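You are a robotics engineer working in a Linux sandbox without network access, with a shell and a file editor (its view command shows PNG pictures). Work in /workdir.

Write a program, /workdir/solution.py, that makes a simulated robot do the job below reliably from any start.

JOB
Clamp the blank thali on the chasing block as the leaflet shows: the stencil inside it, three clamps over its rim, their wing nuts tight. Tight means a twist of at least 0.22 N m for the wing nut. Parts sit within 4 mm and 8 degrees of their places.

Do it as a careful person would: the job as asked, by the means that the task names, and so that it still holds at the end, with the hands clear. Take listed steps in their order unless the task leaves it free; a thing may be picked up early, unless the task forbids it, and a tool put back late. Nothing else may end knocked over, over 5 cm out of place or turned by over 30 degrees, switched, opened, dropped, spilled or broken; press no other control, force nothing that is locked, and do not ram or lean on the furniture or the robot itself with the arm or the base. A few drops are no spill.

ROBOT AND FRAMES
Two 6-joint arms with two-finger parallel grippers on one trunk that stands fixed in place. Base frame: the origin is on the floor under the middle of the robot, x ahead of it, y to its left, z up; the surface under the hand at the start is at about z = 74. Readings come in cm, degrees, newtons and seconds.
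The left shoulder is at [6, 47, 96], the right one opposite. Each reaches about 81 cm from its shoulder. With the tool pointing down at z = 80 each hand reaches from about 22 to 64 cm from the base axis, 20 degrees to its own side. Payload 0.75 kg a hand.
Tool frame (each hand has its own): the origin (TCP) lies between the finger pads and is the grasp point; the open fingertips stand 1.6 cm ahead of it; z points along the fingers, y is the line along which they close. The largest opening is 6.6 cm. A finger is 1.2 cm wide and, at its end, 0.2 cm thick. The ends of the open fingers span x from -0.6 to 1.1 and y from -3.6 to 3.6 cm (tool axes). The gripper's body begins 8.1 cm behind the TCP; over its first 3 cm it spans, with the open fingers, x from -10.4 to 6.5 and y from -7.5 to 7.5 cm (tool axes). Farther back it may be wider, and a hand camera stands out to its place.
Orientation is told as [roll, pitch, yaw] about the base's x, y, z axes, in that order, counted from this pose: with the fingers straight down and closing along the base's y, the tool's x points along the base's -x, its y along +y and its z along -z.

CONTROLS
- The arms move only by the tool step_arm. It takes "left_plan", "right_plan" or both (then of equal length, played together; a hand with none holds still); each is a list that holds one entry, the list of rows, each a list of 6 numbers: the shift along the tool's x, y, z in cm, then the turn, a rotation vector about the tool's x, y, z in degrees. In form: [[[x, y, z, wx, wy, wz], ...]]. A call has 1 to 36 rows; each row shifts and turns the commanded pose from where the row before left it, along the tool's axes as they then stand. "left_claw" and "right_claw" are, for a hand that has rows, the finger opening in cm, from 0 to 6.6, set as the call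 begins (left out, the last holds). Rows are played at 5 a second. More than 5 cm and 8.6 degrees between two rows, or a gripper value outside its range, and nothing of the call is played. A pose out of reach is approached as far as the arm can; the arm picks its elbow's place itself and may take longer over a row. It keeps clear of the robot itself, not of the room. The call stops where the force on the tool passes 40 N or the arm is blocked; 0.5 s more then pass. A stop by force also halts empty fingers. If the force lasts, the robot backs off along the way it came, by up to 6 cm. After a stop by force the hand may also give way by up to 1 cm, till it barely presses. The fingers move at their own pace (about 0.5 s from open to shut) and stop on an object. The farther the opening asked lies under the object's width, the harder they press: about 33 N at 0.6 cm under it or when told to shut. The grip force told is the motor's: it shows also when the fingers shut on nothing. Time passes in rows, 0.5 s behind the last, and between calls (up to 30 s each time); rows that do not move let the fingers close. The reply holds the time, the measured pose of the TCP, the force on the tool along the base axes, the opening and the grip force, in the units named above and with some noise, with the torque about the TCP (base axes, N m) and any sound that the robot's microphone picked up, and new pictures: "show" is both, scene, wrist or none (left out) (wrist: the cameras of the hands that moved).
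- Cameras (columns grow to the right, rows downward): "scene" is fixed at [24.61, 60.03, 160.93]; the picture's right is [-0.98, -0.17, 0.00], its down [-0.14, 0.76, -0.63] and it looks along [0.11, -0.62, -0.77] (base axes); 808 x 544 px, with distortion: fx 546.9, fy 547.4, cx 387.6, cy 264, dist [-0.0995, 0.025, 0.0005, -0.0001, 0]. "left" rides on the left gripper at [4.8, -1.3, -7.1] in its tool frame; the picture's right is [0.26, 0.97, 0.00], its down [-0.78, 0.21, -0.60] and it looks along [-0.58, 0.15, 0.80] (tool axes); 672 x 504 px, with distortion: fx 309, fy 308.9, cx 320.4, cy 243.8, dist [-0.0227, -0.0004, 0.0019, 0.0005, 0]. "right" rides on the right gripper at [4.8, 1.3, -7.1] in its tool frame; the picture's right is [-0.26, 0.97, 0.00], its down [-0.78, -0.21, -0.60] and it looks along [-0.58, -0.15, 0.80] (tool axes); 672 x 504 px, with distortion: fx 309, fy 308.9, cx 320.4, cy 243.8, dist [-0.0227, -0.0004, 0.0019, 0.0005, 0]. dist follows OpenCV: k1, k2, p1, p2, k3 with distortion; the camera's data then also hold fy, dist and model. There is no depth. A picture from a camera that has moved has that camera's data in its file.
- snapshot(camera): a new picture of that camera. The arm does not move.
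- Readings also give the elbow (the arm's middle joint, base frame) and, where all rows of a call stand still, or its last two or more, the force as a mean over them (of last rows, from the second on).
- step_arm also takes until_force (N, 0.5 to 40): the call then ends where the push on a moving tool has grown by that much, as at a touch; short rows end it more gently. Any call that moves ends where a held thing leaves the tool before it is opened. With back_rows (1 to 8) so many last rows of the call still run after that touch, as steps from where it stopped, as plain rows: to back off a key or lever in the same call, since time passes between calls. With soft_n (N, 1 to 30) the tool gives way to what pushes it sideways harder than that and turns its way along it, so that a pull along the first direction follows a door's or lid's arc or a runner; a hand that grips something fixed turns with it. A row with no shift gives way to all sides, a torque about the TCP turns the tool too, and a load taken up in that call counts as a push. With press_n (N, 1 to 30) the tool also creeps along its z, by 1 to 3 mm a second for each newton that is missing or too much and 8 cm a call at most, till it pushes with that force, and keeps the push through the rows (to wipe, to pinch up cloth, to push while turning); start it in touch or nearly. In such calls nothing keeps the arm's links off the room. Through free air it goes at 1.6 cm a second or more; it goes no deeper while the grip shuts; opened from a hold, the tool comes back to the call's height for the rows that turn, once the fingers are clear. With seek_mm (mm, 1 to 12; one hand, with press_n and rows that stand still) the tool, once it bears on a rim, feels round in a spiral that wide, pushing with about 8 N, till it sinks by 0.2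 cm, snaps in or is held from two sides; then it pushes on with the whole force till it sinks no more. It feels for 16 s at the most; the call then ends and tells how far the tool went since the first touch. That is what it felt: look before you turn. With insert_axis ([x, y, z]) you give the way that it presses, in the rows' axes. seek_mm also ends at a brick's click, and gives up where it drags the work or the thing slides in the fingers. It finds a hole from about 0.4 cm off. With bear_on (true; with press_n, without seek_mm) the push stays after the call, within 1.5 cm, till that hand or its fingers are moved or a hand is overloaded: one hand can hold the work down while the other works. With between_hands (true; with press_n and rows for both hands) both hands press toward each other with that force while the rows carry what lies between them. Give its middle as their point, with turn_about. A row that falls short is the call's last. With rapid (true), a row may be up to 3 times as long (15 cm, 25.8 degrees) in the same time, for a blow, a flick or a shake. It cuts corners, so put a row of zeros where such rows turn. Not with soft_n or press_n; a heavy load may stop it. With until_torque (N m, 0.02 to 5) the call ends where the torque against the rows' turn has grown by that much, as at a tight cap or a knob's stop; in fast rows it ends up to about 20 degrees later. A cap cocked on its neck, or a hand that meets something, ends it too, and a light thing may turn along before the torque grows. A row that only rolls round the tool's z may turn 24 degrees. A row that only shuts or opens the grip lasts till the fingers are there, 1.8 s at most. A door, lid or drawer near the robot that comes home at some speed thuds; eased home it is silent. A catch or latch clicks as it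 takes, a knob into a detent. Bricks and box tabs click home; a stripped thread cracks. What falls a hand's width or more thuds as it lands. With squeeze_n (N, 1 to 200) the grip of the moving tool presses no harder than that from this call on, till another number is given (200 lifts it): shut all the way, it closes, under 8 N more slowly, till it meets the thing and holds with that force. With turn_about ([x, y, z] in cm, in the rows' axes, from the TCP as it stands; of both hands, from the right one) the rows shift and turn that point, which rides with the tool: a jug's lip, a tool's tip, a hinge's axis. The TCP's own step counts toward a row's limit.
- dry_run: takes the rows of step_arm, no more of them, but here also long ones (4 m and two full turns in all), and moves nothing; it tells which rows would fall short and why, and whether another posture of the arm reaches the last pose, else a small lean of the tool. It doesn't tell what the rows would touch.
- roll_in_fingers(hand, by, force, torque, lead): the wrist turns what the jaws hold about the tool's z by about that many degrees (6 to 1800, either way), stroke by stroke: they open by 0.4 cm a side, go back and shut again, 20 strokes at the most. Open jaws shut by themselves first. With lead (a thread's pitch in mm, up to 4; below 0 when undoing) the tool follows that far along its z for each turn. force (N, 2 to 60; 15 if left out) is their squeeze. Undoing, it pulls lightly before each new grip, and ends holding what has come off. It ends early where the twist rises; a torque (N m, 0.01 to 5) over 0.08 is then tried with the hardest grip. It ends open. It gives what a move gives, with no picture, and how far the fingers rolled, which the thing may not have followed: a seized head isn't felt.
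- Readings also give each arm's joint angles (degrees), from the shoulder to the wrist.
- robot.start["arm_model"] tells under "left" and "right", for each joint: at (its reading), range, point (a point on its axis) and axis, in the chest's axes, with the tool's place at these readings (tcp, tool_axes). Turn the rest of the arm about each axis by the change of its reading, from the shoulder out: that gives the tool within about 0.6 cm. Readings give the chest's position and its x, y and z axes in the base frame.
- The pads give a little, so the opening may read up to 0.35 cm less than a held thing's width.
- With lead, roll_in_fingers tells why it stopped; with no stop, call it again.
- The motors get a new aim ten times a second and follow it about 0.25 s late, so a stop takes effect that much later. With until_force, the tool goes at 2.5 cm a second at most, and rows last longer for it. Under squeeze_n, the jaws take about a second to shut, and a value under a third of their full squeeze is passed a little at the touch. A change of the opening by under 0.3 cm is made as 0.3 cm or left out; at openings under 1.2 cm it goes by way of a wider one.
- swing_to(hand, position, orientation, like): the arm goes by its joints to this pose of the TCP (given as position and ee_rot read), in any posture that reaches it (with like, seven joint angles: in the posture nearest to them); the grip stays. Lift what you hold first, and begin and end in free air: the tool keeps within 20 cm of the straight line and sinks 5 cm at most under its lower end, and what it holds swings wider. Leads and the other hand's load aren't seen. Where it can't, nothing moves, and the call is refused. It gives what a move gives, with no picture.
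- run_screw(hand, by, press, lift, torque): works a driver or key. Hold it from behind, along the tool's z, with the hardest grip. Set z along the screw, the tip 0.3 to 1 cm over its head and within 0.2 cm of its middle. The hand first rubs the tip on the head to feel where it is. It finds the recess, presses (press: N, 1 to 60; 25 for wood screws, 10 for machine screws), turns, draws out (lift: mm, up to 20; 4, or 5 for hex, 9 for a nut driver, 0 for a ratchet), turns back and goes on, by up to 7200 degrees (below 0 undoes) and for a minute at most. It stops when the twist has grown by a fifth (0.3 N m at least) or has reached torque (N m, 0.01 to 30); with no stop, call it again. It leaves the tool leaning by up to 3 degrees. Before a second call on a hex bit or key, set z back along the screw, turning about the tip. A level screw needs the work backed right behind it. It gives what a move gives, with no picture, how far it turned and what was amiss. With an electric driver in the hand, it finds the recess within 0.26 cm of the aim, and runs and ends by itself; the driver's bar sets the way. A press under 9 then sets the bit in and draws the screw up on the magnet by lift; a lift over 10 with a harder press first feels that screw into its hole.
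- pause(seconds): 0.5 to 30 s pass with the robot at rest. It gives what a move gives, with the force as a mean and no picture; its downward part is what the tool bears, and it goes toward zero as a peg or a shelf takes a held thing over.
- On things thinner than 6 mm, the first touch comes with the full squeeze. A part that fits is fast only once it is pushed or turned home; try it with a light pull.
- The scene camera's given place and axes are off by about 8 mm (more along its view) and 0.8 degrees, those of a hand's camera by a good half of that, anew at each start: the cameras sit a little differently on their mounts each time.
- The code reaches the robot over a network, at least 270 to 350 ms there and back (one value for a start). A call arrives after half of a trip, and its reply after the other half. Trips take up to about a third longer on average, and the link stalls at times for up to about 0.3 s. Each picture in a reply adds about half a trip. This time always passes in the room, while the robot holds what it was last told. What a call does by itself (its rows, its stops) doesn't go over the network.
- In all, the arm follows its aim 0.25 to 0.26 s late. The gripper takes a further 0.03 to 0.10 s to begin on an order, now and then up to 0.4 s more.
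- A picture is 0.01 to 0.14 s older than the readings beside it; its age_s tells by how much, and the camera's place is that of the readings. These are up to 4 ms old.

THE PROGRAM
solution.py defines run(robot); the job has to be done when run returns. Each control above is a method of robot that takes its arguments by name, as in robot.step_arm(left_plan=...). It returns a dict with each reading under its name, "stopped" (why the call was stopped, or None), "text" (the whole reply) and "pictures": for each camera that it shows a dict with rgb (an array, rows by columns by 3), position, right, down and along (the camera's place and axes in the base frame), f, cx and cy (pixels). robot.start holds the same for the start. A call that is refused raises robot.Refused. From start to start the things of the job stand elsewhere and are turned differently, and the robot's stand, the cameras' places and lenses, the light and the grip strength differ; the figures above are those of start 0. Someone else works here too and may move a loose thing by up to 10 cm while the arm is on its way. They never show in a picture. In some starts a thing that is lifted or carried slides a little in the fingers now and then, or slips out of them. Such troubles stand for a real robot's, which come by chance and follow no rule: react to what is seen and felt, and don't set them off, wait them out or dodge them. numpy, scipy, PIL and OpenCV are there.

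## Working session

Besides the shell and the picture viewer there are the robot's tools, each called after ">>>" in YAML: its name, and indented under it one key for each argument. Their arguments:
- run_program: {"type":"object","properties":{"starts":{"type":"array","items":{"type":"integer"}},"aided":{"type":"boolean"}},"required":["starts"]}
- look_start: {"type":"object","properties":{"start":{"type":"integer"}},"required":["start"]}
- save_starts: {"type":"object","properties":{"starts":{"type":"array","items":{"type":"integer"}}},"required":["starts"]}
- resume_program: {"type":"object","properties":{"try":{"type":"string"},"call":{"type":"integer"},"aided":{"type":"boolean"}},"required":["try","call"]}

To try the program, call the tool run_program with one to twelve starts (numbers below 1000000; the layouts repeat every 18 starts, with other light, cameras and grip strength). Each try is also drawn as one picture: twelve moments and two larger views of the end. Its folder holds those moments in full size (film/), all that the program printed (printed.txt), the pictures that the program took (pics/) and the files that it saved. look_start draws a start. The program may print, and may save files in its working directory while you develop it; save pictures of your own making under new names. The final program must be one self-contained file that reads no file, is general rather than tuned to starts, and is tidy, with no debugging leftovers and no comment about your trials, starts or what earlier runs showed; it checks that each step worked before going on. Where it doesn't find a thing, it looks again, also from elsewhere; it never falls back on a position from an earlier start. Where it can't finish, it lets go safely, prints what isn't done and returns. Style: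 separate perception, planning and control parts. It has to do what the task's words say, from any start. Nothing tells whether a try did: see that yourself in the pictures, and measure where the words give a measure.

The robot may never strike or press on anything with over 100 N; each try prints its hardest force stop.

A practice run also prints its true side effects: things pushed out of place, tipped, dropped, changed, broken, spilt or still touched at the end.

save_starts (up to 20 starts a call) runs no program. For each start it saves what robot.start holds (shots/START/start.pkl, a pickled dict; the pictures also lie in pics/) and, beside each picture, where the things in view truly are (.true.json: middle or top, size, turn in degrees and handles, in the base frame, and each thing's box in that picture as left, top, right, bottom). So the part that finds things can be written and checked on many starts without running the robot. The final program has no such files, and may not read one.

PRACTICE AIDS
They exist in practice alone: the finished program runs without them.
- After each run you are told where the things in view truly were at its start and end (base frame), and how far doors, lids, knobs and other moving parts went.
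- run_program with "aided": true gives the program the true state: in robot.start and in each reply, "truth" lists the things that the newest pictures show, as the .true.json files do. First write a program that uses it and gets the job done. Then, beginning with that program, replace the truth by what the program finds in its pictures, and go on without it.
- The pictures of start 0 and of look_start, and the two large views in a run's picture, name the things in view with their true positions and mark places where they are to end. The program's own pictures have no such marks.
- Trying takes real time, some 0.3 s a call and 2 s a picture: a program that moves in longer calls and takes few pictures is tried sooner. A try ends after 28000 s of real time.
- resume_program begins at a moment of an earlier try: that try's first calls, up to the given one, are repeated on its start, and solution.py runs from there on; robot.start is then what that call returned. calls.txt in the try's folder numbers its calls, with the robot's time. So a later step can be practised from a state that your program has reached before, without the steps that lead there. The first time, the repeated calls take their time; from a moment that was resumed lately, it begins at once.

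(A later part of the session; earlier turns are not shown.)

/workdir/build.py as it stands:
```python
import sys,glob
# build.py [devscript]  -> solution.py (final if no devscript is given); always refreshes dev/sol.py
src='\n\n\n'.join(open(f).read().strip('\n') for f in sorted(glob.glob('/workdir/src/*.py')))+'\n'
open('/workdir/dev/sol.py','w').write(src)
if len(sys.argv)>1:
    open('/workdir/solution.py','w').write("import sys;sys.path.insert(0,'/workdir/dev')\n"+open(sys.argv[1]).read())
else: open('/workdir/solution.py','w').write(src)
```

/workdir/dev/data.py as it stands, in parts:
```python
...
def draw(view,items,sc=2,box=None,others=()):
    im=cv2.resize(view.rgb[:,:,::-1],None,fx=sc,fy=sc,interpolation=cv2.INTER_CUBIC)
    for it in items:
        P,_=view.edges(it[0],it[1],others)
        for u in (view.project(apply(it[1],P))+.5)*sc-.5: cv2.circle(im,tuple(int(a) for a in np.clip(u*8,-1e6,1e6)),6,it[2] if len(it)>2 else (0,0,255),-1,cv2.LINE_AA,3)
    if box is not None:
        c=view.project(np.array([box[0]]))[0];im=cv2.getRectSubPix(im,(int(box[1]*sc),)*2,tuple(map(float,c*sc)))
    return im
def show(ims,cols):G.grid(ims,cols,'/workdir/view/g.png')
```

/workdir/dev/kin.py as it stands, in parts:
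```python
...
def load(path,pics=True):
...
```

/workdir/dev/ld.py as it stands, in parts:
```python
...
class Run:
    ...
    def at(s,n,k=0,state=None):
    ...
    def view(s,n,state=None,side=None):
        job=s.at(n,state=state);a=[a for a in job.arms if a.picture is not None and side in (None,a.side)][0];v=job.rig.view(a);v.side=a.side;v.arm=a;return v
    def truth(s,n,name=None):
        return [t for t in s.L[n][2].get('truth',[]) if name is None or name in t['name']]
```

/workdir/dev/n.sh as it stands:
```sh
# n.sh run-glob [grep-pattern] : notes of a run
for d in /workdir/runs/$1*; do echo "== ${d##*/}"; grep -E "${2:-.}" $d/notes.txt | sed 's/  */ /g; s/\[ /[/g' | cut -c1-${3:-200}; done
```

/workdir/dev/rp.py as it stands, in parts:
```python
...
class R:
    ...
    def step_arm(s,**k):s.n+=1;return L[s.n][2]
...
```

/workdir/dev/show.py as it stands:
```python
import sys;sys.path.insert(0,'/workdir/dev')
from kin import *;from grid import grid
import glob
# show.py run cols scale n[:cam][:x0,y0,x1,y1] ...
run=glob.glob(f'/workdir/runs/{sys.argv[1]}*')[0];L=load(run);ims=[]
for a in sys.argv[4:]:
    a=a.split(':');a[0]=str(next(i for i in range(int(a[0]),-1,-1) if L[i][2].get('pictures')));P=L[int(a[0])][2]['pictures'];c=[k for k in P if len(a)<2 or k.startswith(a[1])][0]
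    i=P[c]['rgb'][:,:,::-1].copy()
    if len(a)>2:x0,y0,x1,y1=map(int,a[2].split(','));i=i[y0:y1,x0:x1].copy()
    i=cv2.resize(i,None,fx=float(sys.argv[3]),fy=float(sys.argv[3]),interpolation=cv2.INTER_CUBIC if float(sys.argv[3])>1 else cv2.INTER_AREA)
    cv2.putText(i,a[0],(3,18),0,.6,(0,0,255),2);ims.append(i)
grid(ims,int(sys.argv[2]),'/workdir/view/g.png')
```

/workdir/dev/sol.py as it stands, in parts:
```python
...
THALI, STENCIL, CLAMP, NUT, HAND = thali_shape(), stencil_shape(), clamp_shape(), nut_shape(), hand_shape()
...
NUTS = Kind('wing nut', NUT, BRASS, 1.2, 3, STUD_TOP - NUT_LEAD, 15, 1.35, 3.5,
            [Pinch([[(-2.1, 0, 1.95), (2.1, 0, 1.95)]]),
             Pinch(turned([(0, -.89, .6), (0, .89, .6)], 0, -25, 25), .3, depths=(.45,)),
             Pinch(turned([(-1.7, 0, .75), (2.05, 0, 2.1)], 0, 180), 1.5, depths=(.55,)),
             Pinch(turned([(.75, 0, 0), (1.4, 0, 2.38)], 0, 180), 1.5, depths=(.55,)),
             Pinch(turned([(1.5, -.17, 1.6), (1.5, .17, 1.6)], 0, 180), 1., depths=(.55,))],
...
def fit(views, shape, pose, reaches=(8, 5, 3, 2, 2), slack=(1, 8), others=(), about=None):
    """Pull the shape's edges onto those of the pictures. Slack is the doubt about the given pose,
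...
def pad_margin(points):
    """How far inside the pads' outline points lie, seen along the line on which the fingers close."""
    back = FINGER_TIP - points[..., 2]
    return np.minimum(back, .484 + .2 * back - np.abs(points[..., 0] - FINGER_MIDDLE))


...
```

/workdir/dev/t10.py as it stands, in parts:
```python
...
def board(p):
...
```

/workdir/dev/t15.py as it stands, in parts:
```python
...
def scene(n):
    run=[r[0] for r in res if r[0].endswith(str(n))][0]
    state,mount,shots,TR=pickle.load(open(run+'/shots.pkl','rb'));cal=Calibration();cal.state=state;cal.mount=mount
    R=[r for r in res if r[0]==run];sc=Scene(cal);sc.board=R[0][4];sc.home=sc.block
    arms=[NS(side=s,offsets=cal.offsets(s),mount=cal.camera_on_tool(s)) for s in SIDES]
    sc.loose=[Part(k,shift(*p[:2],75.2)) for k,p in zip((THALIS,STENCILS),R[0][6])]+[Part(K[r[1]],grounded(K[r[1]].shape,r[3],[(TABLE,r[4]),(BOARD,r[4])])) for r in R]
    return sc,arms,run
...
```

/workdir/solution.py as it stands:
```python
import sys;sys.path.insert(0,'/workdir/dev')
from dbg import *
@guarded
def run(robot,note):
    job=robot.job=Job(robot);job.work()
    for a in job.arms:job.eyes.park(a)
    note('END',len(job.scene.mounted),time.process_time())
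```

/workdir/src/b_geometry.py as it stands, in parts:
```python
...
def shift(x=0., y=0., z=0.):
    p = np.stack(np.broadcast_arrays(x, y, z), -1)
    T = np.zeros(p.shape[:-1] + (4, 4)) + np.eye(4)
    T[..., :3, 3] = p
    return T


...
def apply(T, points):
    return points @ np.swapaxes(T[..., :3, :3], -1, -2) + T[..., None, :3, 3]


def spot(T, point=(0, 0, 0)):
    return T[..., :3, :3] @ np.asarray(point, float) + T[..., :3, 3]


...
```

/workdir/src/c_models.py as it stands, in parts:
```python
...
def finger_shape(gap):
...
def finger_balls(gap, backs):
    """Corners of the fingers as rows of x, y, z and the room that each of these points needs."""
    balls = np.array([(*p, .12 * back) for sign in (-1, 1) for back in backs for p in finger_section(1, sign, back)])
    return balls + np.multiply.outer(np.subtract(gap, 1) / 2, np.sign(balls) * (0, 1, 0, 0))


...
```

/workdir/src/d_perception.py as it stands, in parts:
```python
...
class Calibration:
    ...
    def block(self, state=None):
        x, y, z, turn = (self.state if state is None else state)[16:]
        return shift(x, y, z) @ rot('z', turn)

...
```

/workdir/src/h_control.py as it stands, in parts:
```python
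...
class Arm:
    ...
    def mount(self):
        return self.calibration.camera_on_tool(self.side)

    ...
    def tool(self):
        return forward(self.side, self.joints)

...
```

```bash
cd /workdir && dev/n.sh 021 '.' 150 | awk '($1>410 && $1<474) || $1>647' | grep -v ' block '; tail -4 runs/021*/calls.txt | cut -c1-200; python3 - <<'EOF'
import sys;sys.path.insert(0,'/workdir/dev')
from ld import *
r=Run('021')
for n in (504,505,626,627,719,720,721):print(n,r.L[n][2]['stopped'],r.L[n][2]['right_position'],r.L[n][2]['left_position'],[l for l in r.L[n][2]['text'].splitlines() if 'reach' in l or 'sound' in l])
EOF
```

```text
== 021_start5
411 stroke -62.47 [-0.16 -0.05 -0. 0. 0. -63.92] [0.41 -0.12 -0.04 0. 0. -1.38]
411 PLAN wing nut left 2.03 seated True turn 0.00 at [42.77 14.98 76.11] 94.27 width 4.20 leans 43.67 51.88
413 pre 0.66 153 [0.14 0.05 0.06]
418 down [0.08 -0.18 0.1 ]
419 gap 1.01 4.20
420 grip 0.44 158 1.01 [0.5 -0.16 0.14 3.21 30.13 1.13]
420 mount 0.32 1
421 grip 0.31 107 1.01 [-0.85 -0.04 0.9 11.15 -4.74 1.89]
421 TROUBLE the wing nut is not well in the fingers
432 inspect wing nut [29. -3. 75.85] 0.13 [27.92 -2.91 76.42] 161.88
435 inspect wing nut [55. 37.5 75.85] 0.13 [55.24 38.31 74.84] 58.06
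439 inspect wing nut [59. -7.25 81.12] 0.15 [59.56 -6.05 83.35] 141.16
442 inspect wing nut [27.25 2.25 75.85] 0.10 [26.99 1.4 74.79] 39.30
452 inspect wing nut [55. 37.5 75.85] 0.17 [54.66 36.58 74.65] 21.89
456 inspect wing nut [59.5 -1.75 81.12] 0.18 [61.77 -4.14 81.19] 100.03
459 inspect wing nut [58.75 0.5 81.12] 0.21 [60.27 -0.44 80.09] 73.39
461 TROUBLE stopped on the way: stopped in row 8 (left hand): the held thing left the tool; the commanded pose is now the measured one
473 inspect wing nut [56.75 -4.25 81.12] 0.74 [56.53 -4.31 80.73] 0.96
473 PLAN wing nut right 1.35 seated True turn 0.00 at [56.54 -4.29 81.9 ] 0.96 width 4.20 leans 32.98 33.63
652 fork 9 [0.11 0.02 -0.06] 123.95 [0.05 -0.14 0.11] None
657 fork 10 [0.09 -0.15 -0.03] 124.89 [0.16 -0.06 0.01] None
662 fork 11 [0.03 -0.1 0.08] 124.65 [-0.16 0.27 0.05] None
667 fork 12 [0.08 -0.05 -0.04] 124.31 [-0.17 0.25 0.04] None
673 fork 13 [0.05 -0.12 0.1 ] 124.53 [0.04 0.02 0.04] None
678 fork 14 [0.01 -0.05 0.07] 124.12 [-0.09 -0.02 0.06] None
683 fork 15 [0.02 -0.11 -0.08] 124.54 [0.09 0.01 0.02] None
689 fork 16 [-0. -0.08 -0.15] 123.97 [-0.02 -0.07 0.05] None
694 fork 17 [-0.1 -0.11 -0.22] 41.27 [-0.14 0.26 -0.01] stopped in row 14 (right hand): the torque grew by the amount asked; the commanded pose is now
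695 more 42.60 0.68 [0.08 0.01 0.08]
696 more 44.30 0.97 [0.09 -0.27 0.24]
697 more 45.96 1.31 [0.12 -0.29 0.25]
698 more 47.61 1.66 [-0.29 0.18 0.28]
699 more 49.39 1.88 [0.11 -0.27 0.39]
700 more 51.20 2.07 [0.03 -0.21 0.38]
701 more 53.36 1.92 [0.08 -0.18 0.39]
702 more 55.37 1.90 [0.02 -0.17 0.43]
709 fork 18 [-0. -0.02 -0.17] 50.78 [-0.19 0.15 0.02] stopped in row 6 (right hand): the torque grew by the amount asked; the commanded pose is now th
710 more 51.70 1.09 [-0.02 0.08 -0.02]
711 more 53.65 1.13 [-0.01 0.08 -0.01]
712 more 55.66 1.12 [-0.03 0.13 0.02]
713 more 57.77 1.01 [-0.07 0.13 0.04]
714 more 59.60 1.18 [0.01 -0.05 0.04]
715 more 60.76 2.02 [-0.11 0.21 0.26]
716 more 61.73 3.05 [0.03 -0.04 0.58]
717 more 62.92 3.86 [0.25 -0.56 0.75]
721 END 8 57.76
718 1744.5 s step_arm
719 1745.9 s step_arm
720 1747.3 s step_arm
721 1750.8 s step_arm
504 None [29.34, -41.68, 102.67] [46.99, 4.83, 87.85] []
505 None [29.32, -41.69, 102.68] [46.62, 4.9, 85.71] []
626 None [45.98, -12.24, 87.56] [29.03, 40.75, 102.46] []
627 None [45.72, -12.55, 85.03] [29.03, 40.75, 102.47] []
719 None [46.16, -12.42, 87.51] [29.01, 40.74, 102.58] []
720 None [46.22, -12.36, 90.84] [29.01, 40.74, 102.58] []
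721 None [28.97, -41.39, 102.3] [29.01, 40.74, 102.58] []
```

```bash
cd /workdir/dev && cat > t17.py <<'EOF'
from ld import *
r=Run('021');ims=[]
for n,st in ((258,257),(413,412)):
    v=r.view(n,state=st);j=r.at(n,state=st);P=[p for p in j.scene.loose if p.kind is NUTS]
    p=min(P,key=lambda p:norm(p.middle-spot(v.arm.tool)));print(n,p.middle,r.truth(n,'nut'))
    f=fit([v],NUT,p.pose,(12,8,5,3,2),((.3,.3,.08),(1,1,2)),(),shift(*p.middle))
    ims.append(draw(v,[(NUT,f.pose)],2.5,(p.middle,200)))
for n in (264,420,421):
    v=r.view(n);ims.append(draw(v,[(NUT,v.arm.tool@v.arm.load.pose)],1.67,(spot(v.arm.tool,(0,0,1)),300)))
for n in range(416,422):print(n,r.L[n][2]['left_position'],r.L[n][2]['left_finger_gap'])
show(ims,3)
EOF
python3 t17.py
```

```text
258 [42.38 24.22 76.09] [{'name': 'wing nut', 'centre': [43.0, 14.8, 76.0], 'size': [4.3, 1.9, 2.4], 'yaw': 113.0, 'tilt': 97, 'foot_top_z': [74.5, 77.5]}, {'name': 'wing nut', 'centre': [42.7, 24.1, 76.0], 'size': [4.3, 1.9, 2.4], 'yaw': -19.0, 'tilt': 97, 'foot_top_z': [74.5, 77.5]}, {'name': 'wing nut', 'centre': [37.3, 14.9, 75.9], 'size': [4.3, 1.9, 2.4], 'yaw': -94.0, 'tilt': 116, 'foot_top_z': [74.5, 77.3]}]
413 [42.77 14.98 76.11] [{'name': 'wing nut', 'centre': [43.0, 14.8, 76.0], 'size': [4.3, 1.9, 2.4], 'yaw': 113.0, 'tilt': 97, 'foot_top_z': [74.5, 77.5]}, {'name': 'wing nut', 'centre': [61.7, -4.6, 84.1], 'size': [4.3, 1.9, 2.4], 'yaw': 123.0, 'tilt': 0, 'foot_top_z': [82.9, 85.4]}, {'name': 'wing nut', 'centre': [37.3, 14.9, 75.9], 'size': [4.3, 1.9, 2.4], 'yaw': -94.0, 'tilt': 116, 'foot_top_z': [74.5, 77.3]}]
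416 [44.18, 15.67, 78.67] 5.54
417 [44.46, 15.23, 77.47] 5.54
418 [44.37, 15.19, 77.5] 5.53
419 [44.39, 15.26, 77.6] 1.01
420 [44.42, 15.3, 83.56] 1.01
421 [45.17, 5.52, 90.09] 1.01
```

View /workdir/view/g.png

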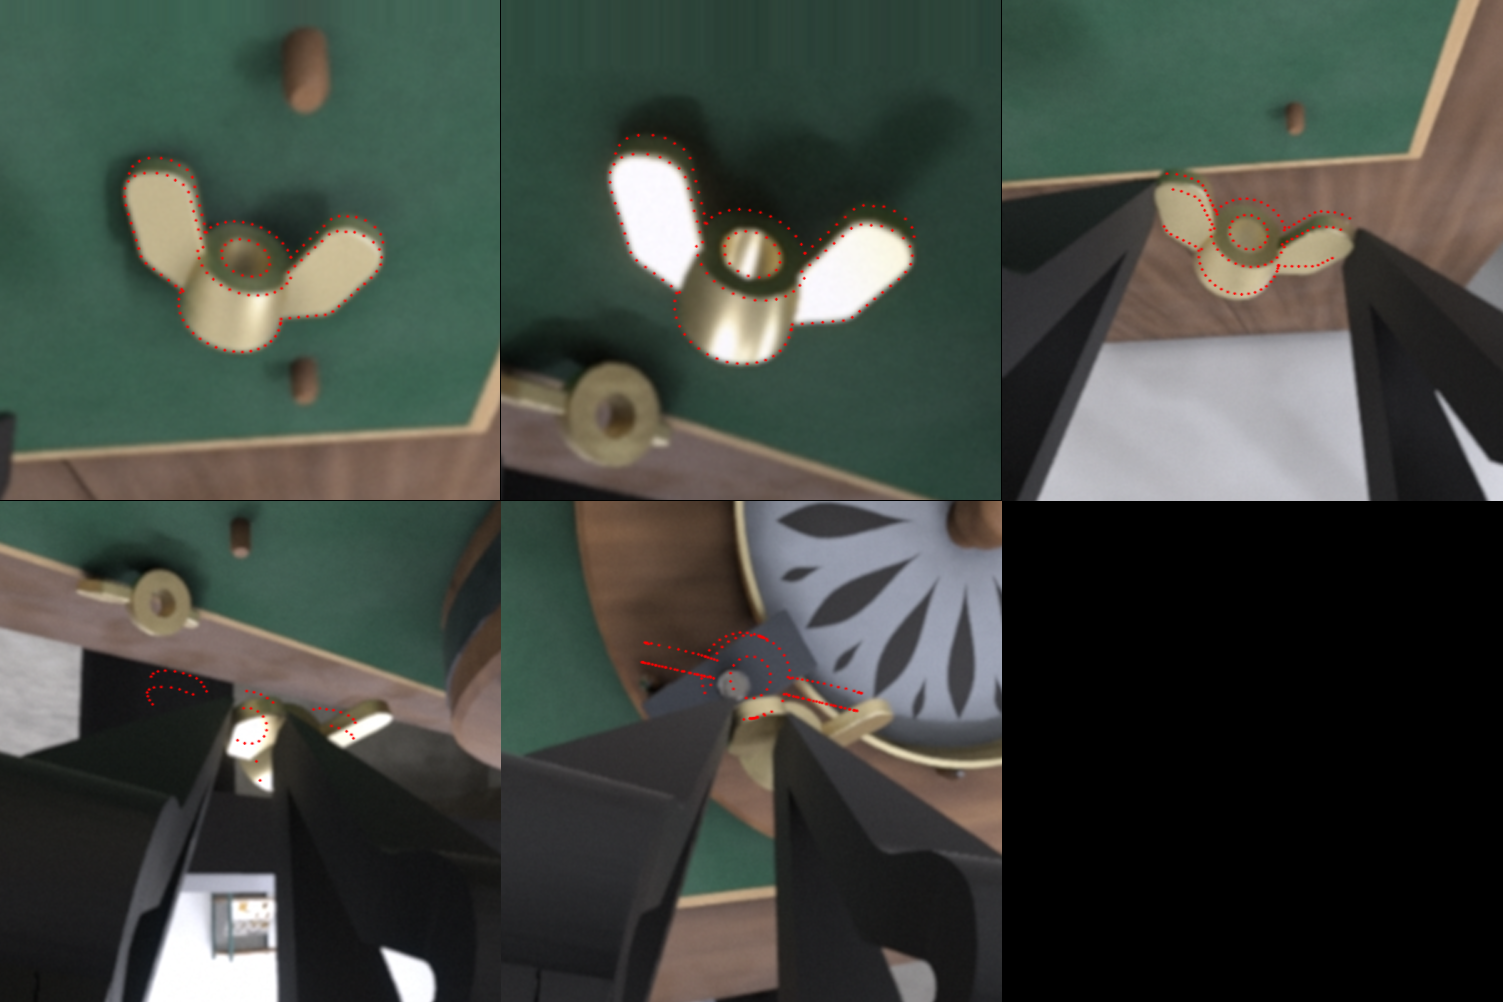

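```bash
cd /workdir/dev && cat > t18.py <<'EOF'
from ld import *
r=Run('021')
for n,x in r.S:
    if x['held'] and any(k==3 for k,*_ in x['held'].values()) and n in (263,264,419,481,482,483,484,485,585,586,587,588):
        j=r.at(n,k=0)
        for side,(k,pose,w,o) in x['held'].items():
            a=j.rig.arms[side];P=apply(pose,np.array(NUTS.pinches[0].pairs[0]));tips=apply(a.tool,finger_balls(a.gap,(0,))[:,:3])
            print(n,side,P[0],P[1],'margin',pad_margin(P),'tips above felt',(tips[:,2]-j.scene.board[2,3]).reshape(2,4).min(1),'pair h',apply(a.tool,P)[:,2]-j.scene.board[2,3],a.gap)
print(j.scene.board[2,3],j.scene.block[2,3])
ims=[]
for n in (264,420):
    v=r.view(n);ims.append(draw(v,[(finger_shape(v.arm.gap),v.pose@inv(v.arm.calibration.mount['left']))],3,(spot(v.arm.tool,(0,0,1)),260)))
show(ims,2)
EOF
python3 t18.py; ./n.sh 021 'down|gap |grip' | awk '$1>473' | head -14
```

```text
263 left [ 0.58 -2.19  1.46] [0.58 2.01 1.46] margin [0.14 0.14] tips above felt [0.18 0.96] pair h [0.4  1.15] 4.12
264 left [ 0.58 -2.19  1.46] [0.58 2.01 1.46] margin [0.14 0.14] tips above felt [6.08 6.85] pair h [6.3  7.05] 4.1
264 left [ 0.67 -2.08  1.59] [0.3  2.1  1.76] margin [ 0.01 -0.16] tips above felt [6.08 6.85] pair h [6.15 7.  ] 4.1
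419 left [ 0.66 -2.2   1.51] [0.66 2.   1.51] margin [0.09 0.09] tips above felt [0.76 1.01] pair h [0.56 1.42] 1.01
481 right [0.31 2.03 0.23] [ 0.31 -2.03  1.32] margin [0.7  0.28] tips above felt [12.05 11.21] pair h [12.67 12.56] 4.0
481 right [0.34 2.03 0.18] [ 0.36 -2.02  1.29] margin [0.68 0.31] tips above felt [12.05 11.21] pair h [12.73 12.61] 4.0
482 right [0.34 2.03 0.18] [ 0.36 -2.02  1.29] margin [0.68 0.31] tips above felt [12.93 12.01] pair h [13.53 13.49] 4.0
482 right [0.4  2.04 0.11] [ 0.37 -2.01  1.2 ] margin [0.63 0.4 ] tips above felt [12.93 12.01] pair h [13.62 13.56] 4.0
482 right [0.4  2.04 0.11] [ 0.37 -2.01  1.2 ] margin [0.63 0.4 ] tips above felt [12.93 12.01] pair h [13.62 13.56] 4.0
585 left [0.59 2.1  1.17] [ 0.59 -2.1   1.17] margin [0.23 0.23] tips above felt [6.65 6.62] pair h [7.   7.03] 4.12
585 left [0.43 2.1  1.4 ] [ 0.64 -2.09  1.42] margin [0.2  0.13] tips above felt [6.65 6.62] pair h [6.98 6.83] 4.12
586 left [0.43 2.1  1.4 ] [ 0.64 -2.09  1.42] margin [0.2  0.13] tips above felt [12.17 12.3 ] pair h [12.99 13.05] 4.12
586 left [0.33 2.1  1.45] [ 0.59 -2.09  1.51] margin [0.15 0.09] tips above felt [12.17 12.3 ] pair h [12.88 12.97] 4.12
586 left [0.33 2.1  1.45] [ 0.59 -2.09  1.51] margin [0.15 0.09] tips above felt [12.17 12.3 ] pair h [12.88 12.97] 4.12
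75.25481783153302 75.29108663497824
== 021_start5
479 down [0.06 0.07 0.08]
480 gap 4.00 4.20
481 grip 0.69 135 4.00 [0.04 0. -0.04 -0.29 0.76 0.03]
482 grip 0.68 133 4.00 [0.03 0.01 -0.08 0.21 -0.65 -0.54]
486 grip 0.70 132 4.00 [0. 0. 0.01 0.39 -0.31 0.07]
489 grip 0.66 132 3.98 [-0.01 0. -0.01 -0.51 0.04 -0.3 ]
583 down [0.11 -0.06 -0.07]
584 gap 4.12 4.20
585 grip 0.72 130 4.12 [-0.05 -0.01 0.23 -0.27 -2.26 2.84]
586 grip 0.73 130 4.12 [-0.11 -0.01 0.1 -0.8 5.91 0.59]
590 grip 0.77 132 4.12 [0.03 0. -0.06 0.57 -0.23 -0.01]
590 grip 0.76 133 4.12 [0. 0. -0. 0.06 0. 0.01]
590 grip 0.76 133 4.12 [0. 0. -0. 0.03 -0. 0.01]
```

View /workdir/view/g.png

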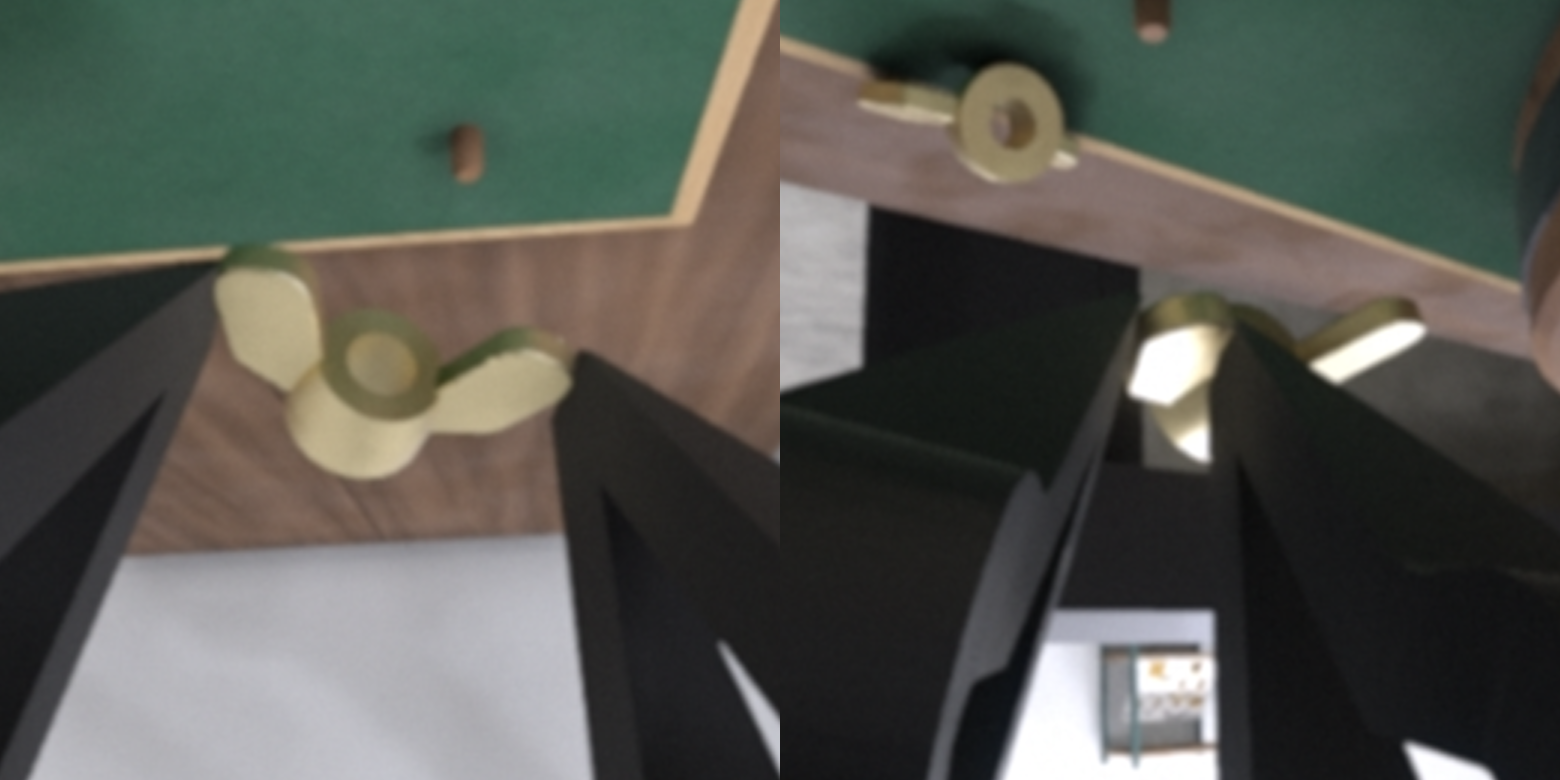

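```bash
cd /workdir && cat > dev/x4.py <<'EOF'
from dbg import *
@guarded
def run(robot,note):
    h='right'
    def go(d,show='scene'):
        r=robot.step_arm(**{h+'_plan':[[[0,0,0,0,0,d/2],[0,0,0,0,0,d/2]]]},show=show)
        nut=[t for t in r['truth'] if 'nut' in t['name'] and t['centre'][1]<-8];b=[t['yaw'] for t in r['truth'] if t['name']=='chasing block']
        print(d,r[h+'_joint angles'][-1],r[h+'_torque'][2],r[h+'_finger_gap'],r[h+'_grasp_force'],[(t['yaw'],t['centre'][2]) for t in nut],b,r['stopped'],[l for l in r['text'].splitlines() if 'ound' in l or 'hear' in l])
    for k in range(14):go(3,'both')
    for k in range(2):go(-8,'both')
    for k in range(9):go(3,'both')
EOF
python3 build.py dev/x4.py
```

```text
(no output)
```

>>> resume_program:
  try: "021_start5"
  call: 694
  aided: true

```text
start 5: the program ran to its end; ended at 1755 s after 25 calls; force stops 0; side effects: cb nut2 is still touched; picture: runs/022_start5/film.png
truly, at the start (base frame, cm): chasing block middle [51.0, -3.8, 79.9], turned -92.0 degrees; blank brass thali middle [59.1, 26.0, 76.2], turned -94.0 degrees; leaf stencil middle [59.5, -36.8, 76.9], turned -95.0 degrees; step clamp middle [44.0, -20.4, 75.8], turned -82.0 degrees; step clamp middle [33.9, -28.8, 75.2], turned -65.0 degrees; step clamp middle [38.2, -40.4, 75.1], turned -164.0 degrees; wing nut middle [43.0, 14.8, 76.0], turned 113.0 degrees; wing nut middle [42.6, 24.1, 76.0], turned -19.0 degrees; wing nut middle [37.2, 14.9, 75.9], turned -94.0 degrees; chasing set board middle [50.5, -3.7, 76.2], turned -92.0 degrees
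truly, at the end (base frame, cm): chasing block middle [51.6, -3.9, 79.9], turned -94.0 degrees; blank brass thali middle [51.7, -4.0, 81.0], turned 178.0 degrees; leaf stencil middle [51.8, -3.8, 82.0], turned -79.0 degrees; step clamp middle [61.9, -4.6, 81.3], turned -5.0 degrees; step clamp middle [47.1, 5.3, 81.3], turned 119.0 degrees; step clamp middle [46.0, -12.5, 81.3], turned -124.0 degrees; wing nut middle [47.0, 5.3, 84.1], turned 151.0 degrees; wing nut middle [61.9, -4.5, 84.1], turned 123.0 degrees; wing nut middle [45.9, -12.5, 84.1], turned 43.0 degrees; chasing set board middle [50.6, -3.7, 76.2], turned -92.0 degrees; chasing block leaflet middle [81.1, 6.7, 87.3], turned -88.0 degrees
3 46.0 0.2 2.54 3.4 [(49.0, 84.1)] [-94.0] None []
3 48.9 0.25 2.62 5.3 [(48.0, 84.1)] [-94.0] None []
3 51.3 0.31 2.66 6.8 [(48.0, 84.1)] [-94.0] None []
3 53.9 0.46 2.71 7.9 [(48.0, 84.1)] [-94.0] None []
3 57.6 0.39 2.78 10.8 [(47.0, 84.1)] [-94.0] None []
3 60.0 0.45 2.82 12.5 [(47.0, 84.1)] [-94.0] None []
3 62.9 0.43 2.86 12.8 [(46.0, 84.1)] [-94.0] None []
3 66.1 0.44 2.89 14.5 [(46.0, 84.1)] [-94.0] None []
3 69.1 0.48 2.92 14.8 [(45.0, 84.1)] [-94.0] None []
3 72.5 0.39 2.92 14.4 [(45.0, 84.1)] [-94.0] None []
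3 75.5 0.4 2.88 14.1 [(44.0, 84.1)] [-94.0] None []
3 78.6 0.38 2.86 12.3 [(44.0, 84.1)] [-94.0] None []
3 82.0 0.24 2.78 10.2 [(44.0, 84.1)] [-94.0] None []
3 84.9 0.32 2.72 8.1 [(43.0, 84.1)] [-94.0] None []
-8 79.0 -0.19 2.63 6.0 [(43.0, 84.1)] [-94.0] None []
-8 70.8 -0.1 2.62 5.0 [(44.0, 84.1)] [-94.0] None []
3 72.0 0.21 2.65 5.9 [(44.0, 84.1)] [-94.0] None []
3 74.7 0.31 2.66 6.9 [(43.0, 84.1)] [-94.0] None []
3 77.9 0.29 2.66 6.1 [(43.0, 84.1)] [-94.0] None []
3 80.8 0.23 2.66 6.8 [(43.0, 84.1)] [-94.0] None []
3 83.9 0.2 2.64 6.2 [(43.0, 84.1)] [-94.0] None []
3 86.4 0.36 2.62 5.6 [(43.0, 84.1)] [-94.0] None []
3 90.5 0.01 2.46 0.0 [(43.0, 84.1)] [-94.0] stopped in row 2 (right hand): the held thing left the tool; the commanded pose is now the measured one []
3 92.9 0.07 2.48 0.9 [(43.0, 84.1)] [-94.0] None []
3 95.9 0.1 2.47 0.1 [(43.0, 84.1)] [-94.0] None []
```

```bash
cd /workdir && python3 dev/show.py 022 4 1.6 1:r:200,60,480,330 4:r:200,60,480,330 7:r:200,60,480,330 10:r:200,60,480,330 13:r:200,60,480,330 17:r:200,60,480,330 22:r:200,60,480,330 24:r:200,60,480,330; python3 - <<'EOF'
import sys;sys.path.insert(0,'/workdir/dev')
import kin
L=kin.load('/workdir/runs/022_start5',False)
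for n in (0,1,4,7,10,13,17,22,24):print(n,L[n][2]['right_position'],L[n][2]['right_ee_rot'],L[n][2]['right_ft_force'])
EOF
```

```text
0 [45.63, -12.85, 84.82] [-1.5, -0.3, -2.5] [3.2, 2.7, 2.0]
1 [45.64, -12.86, 84.81] [-1.5, -0.4, -4.4] [-4.2, -1.8, 0.0]
4 [45.47, -12.83, 84.83] [-1.5, -0.3, -12.2] [-1.0, 1.4, 5.5]
7 [45.27, -12.72, 84.82] [-1.6, -0.4, -21.1] [-4.7, -2.3, 4.3]
10 [45.05, -12.55, 84.79] [-1.6, -0.7, -30.3] [-8.1, -3.3, 0.6]
13 [44.86, -12.36, 84.83] [-1.6, -0.8, -39.7] [-7.3, 0.3, 2.5]
17 [45.03, -12.64, 84.68] [-1.8, -0.5, -30.0] [-1.6, 1.9, 3.8]
22 [44.8, -12.23, 84.71] [-1.4, -0.6, -44.2] [-5.4, 1.3, 0.4]
24 [44.71, -11.98, 84.72] [-1.0, -0.6, -50.5] [-0.2, 1.0, -0.4]
```

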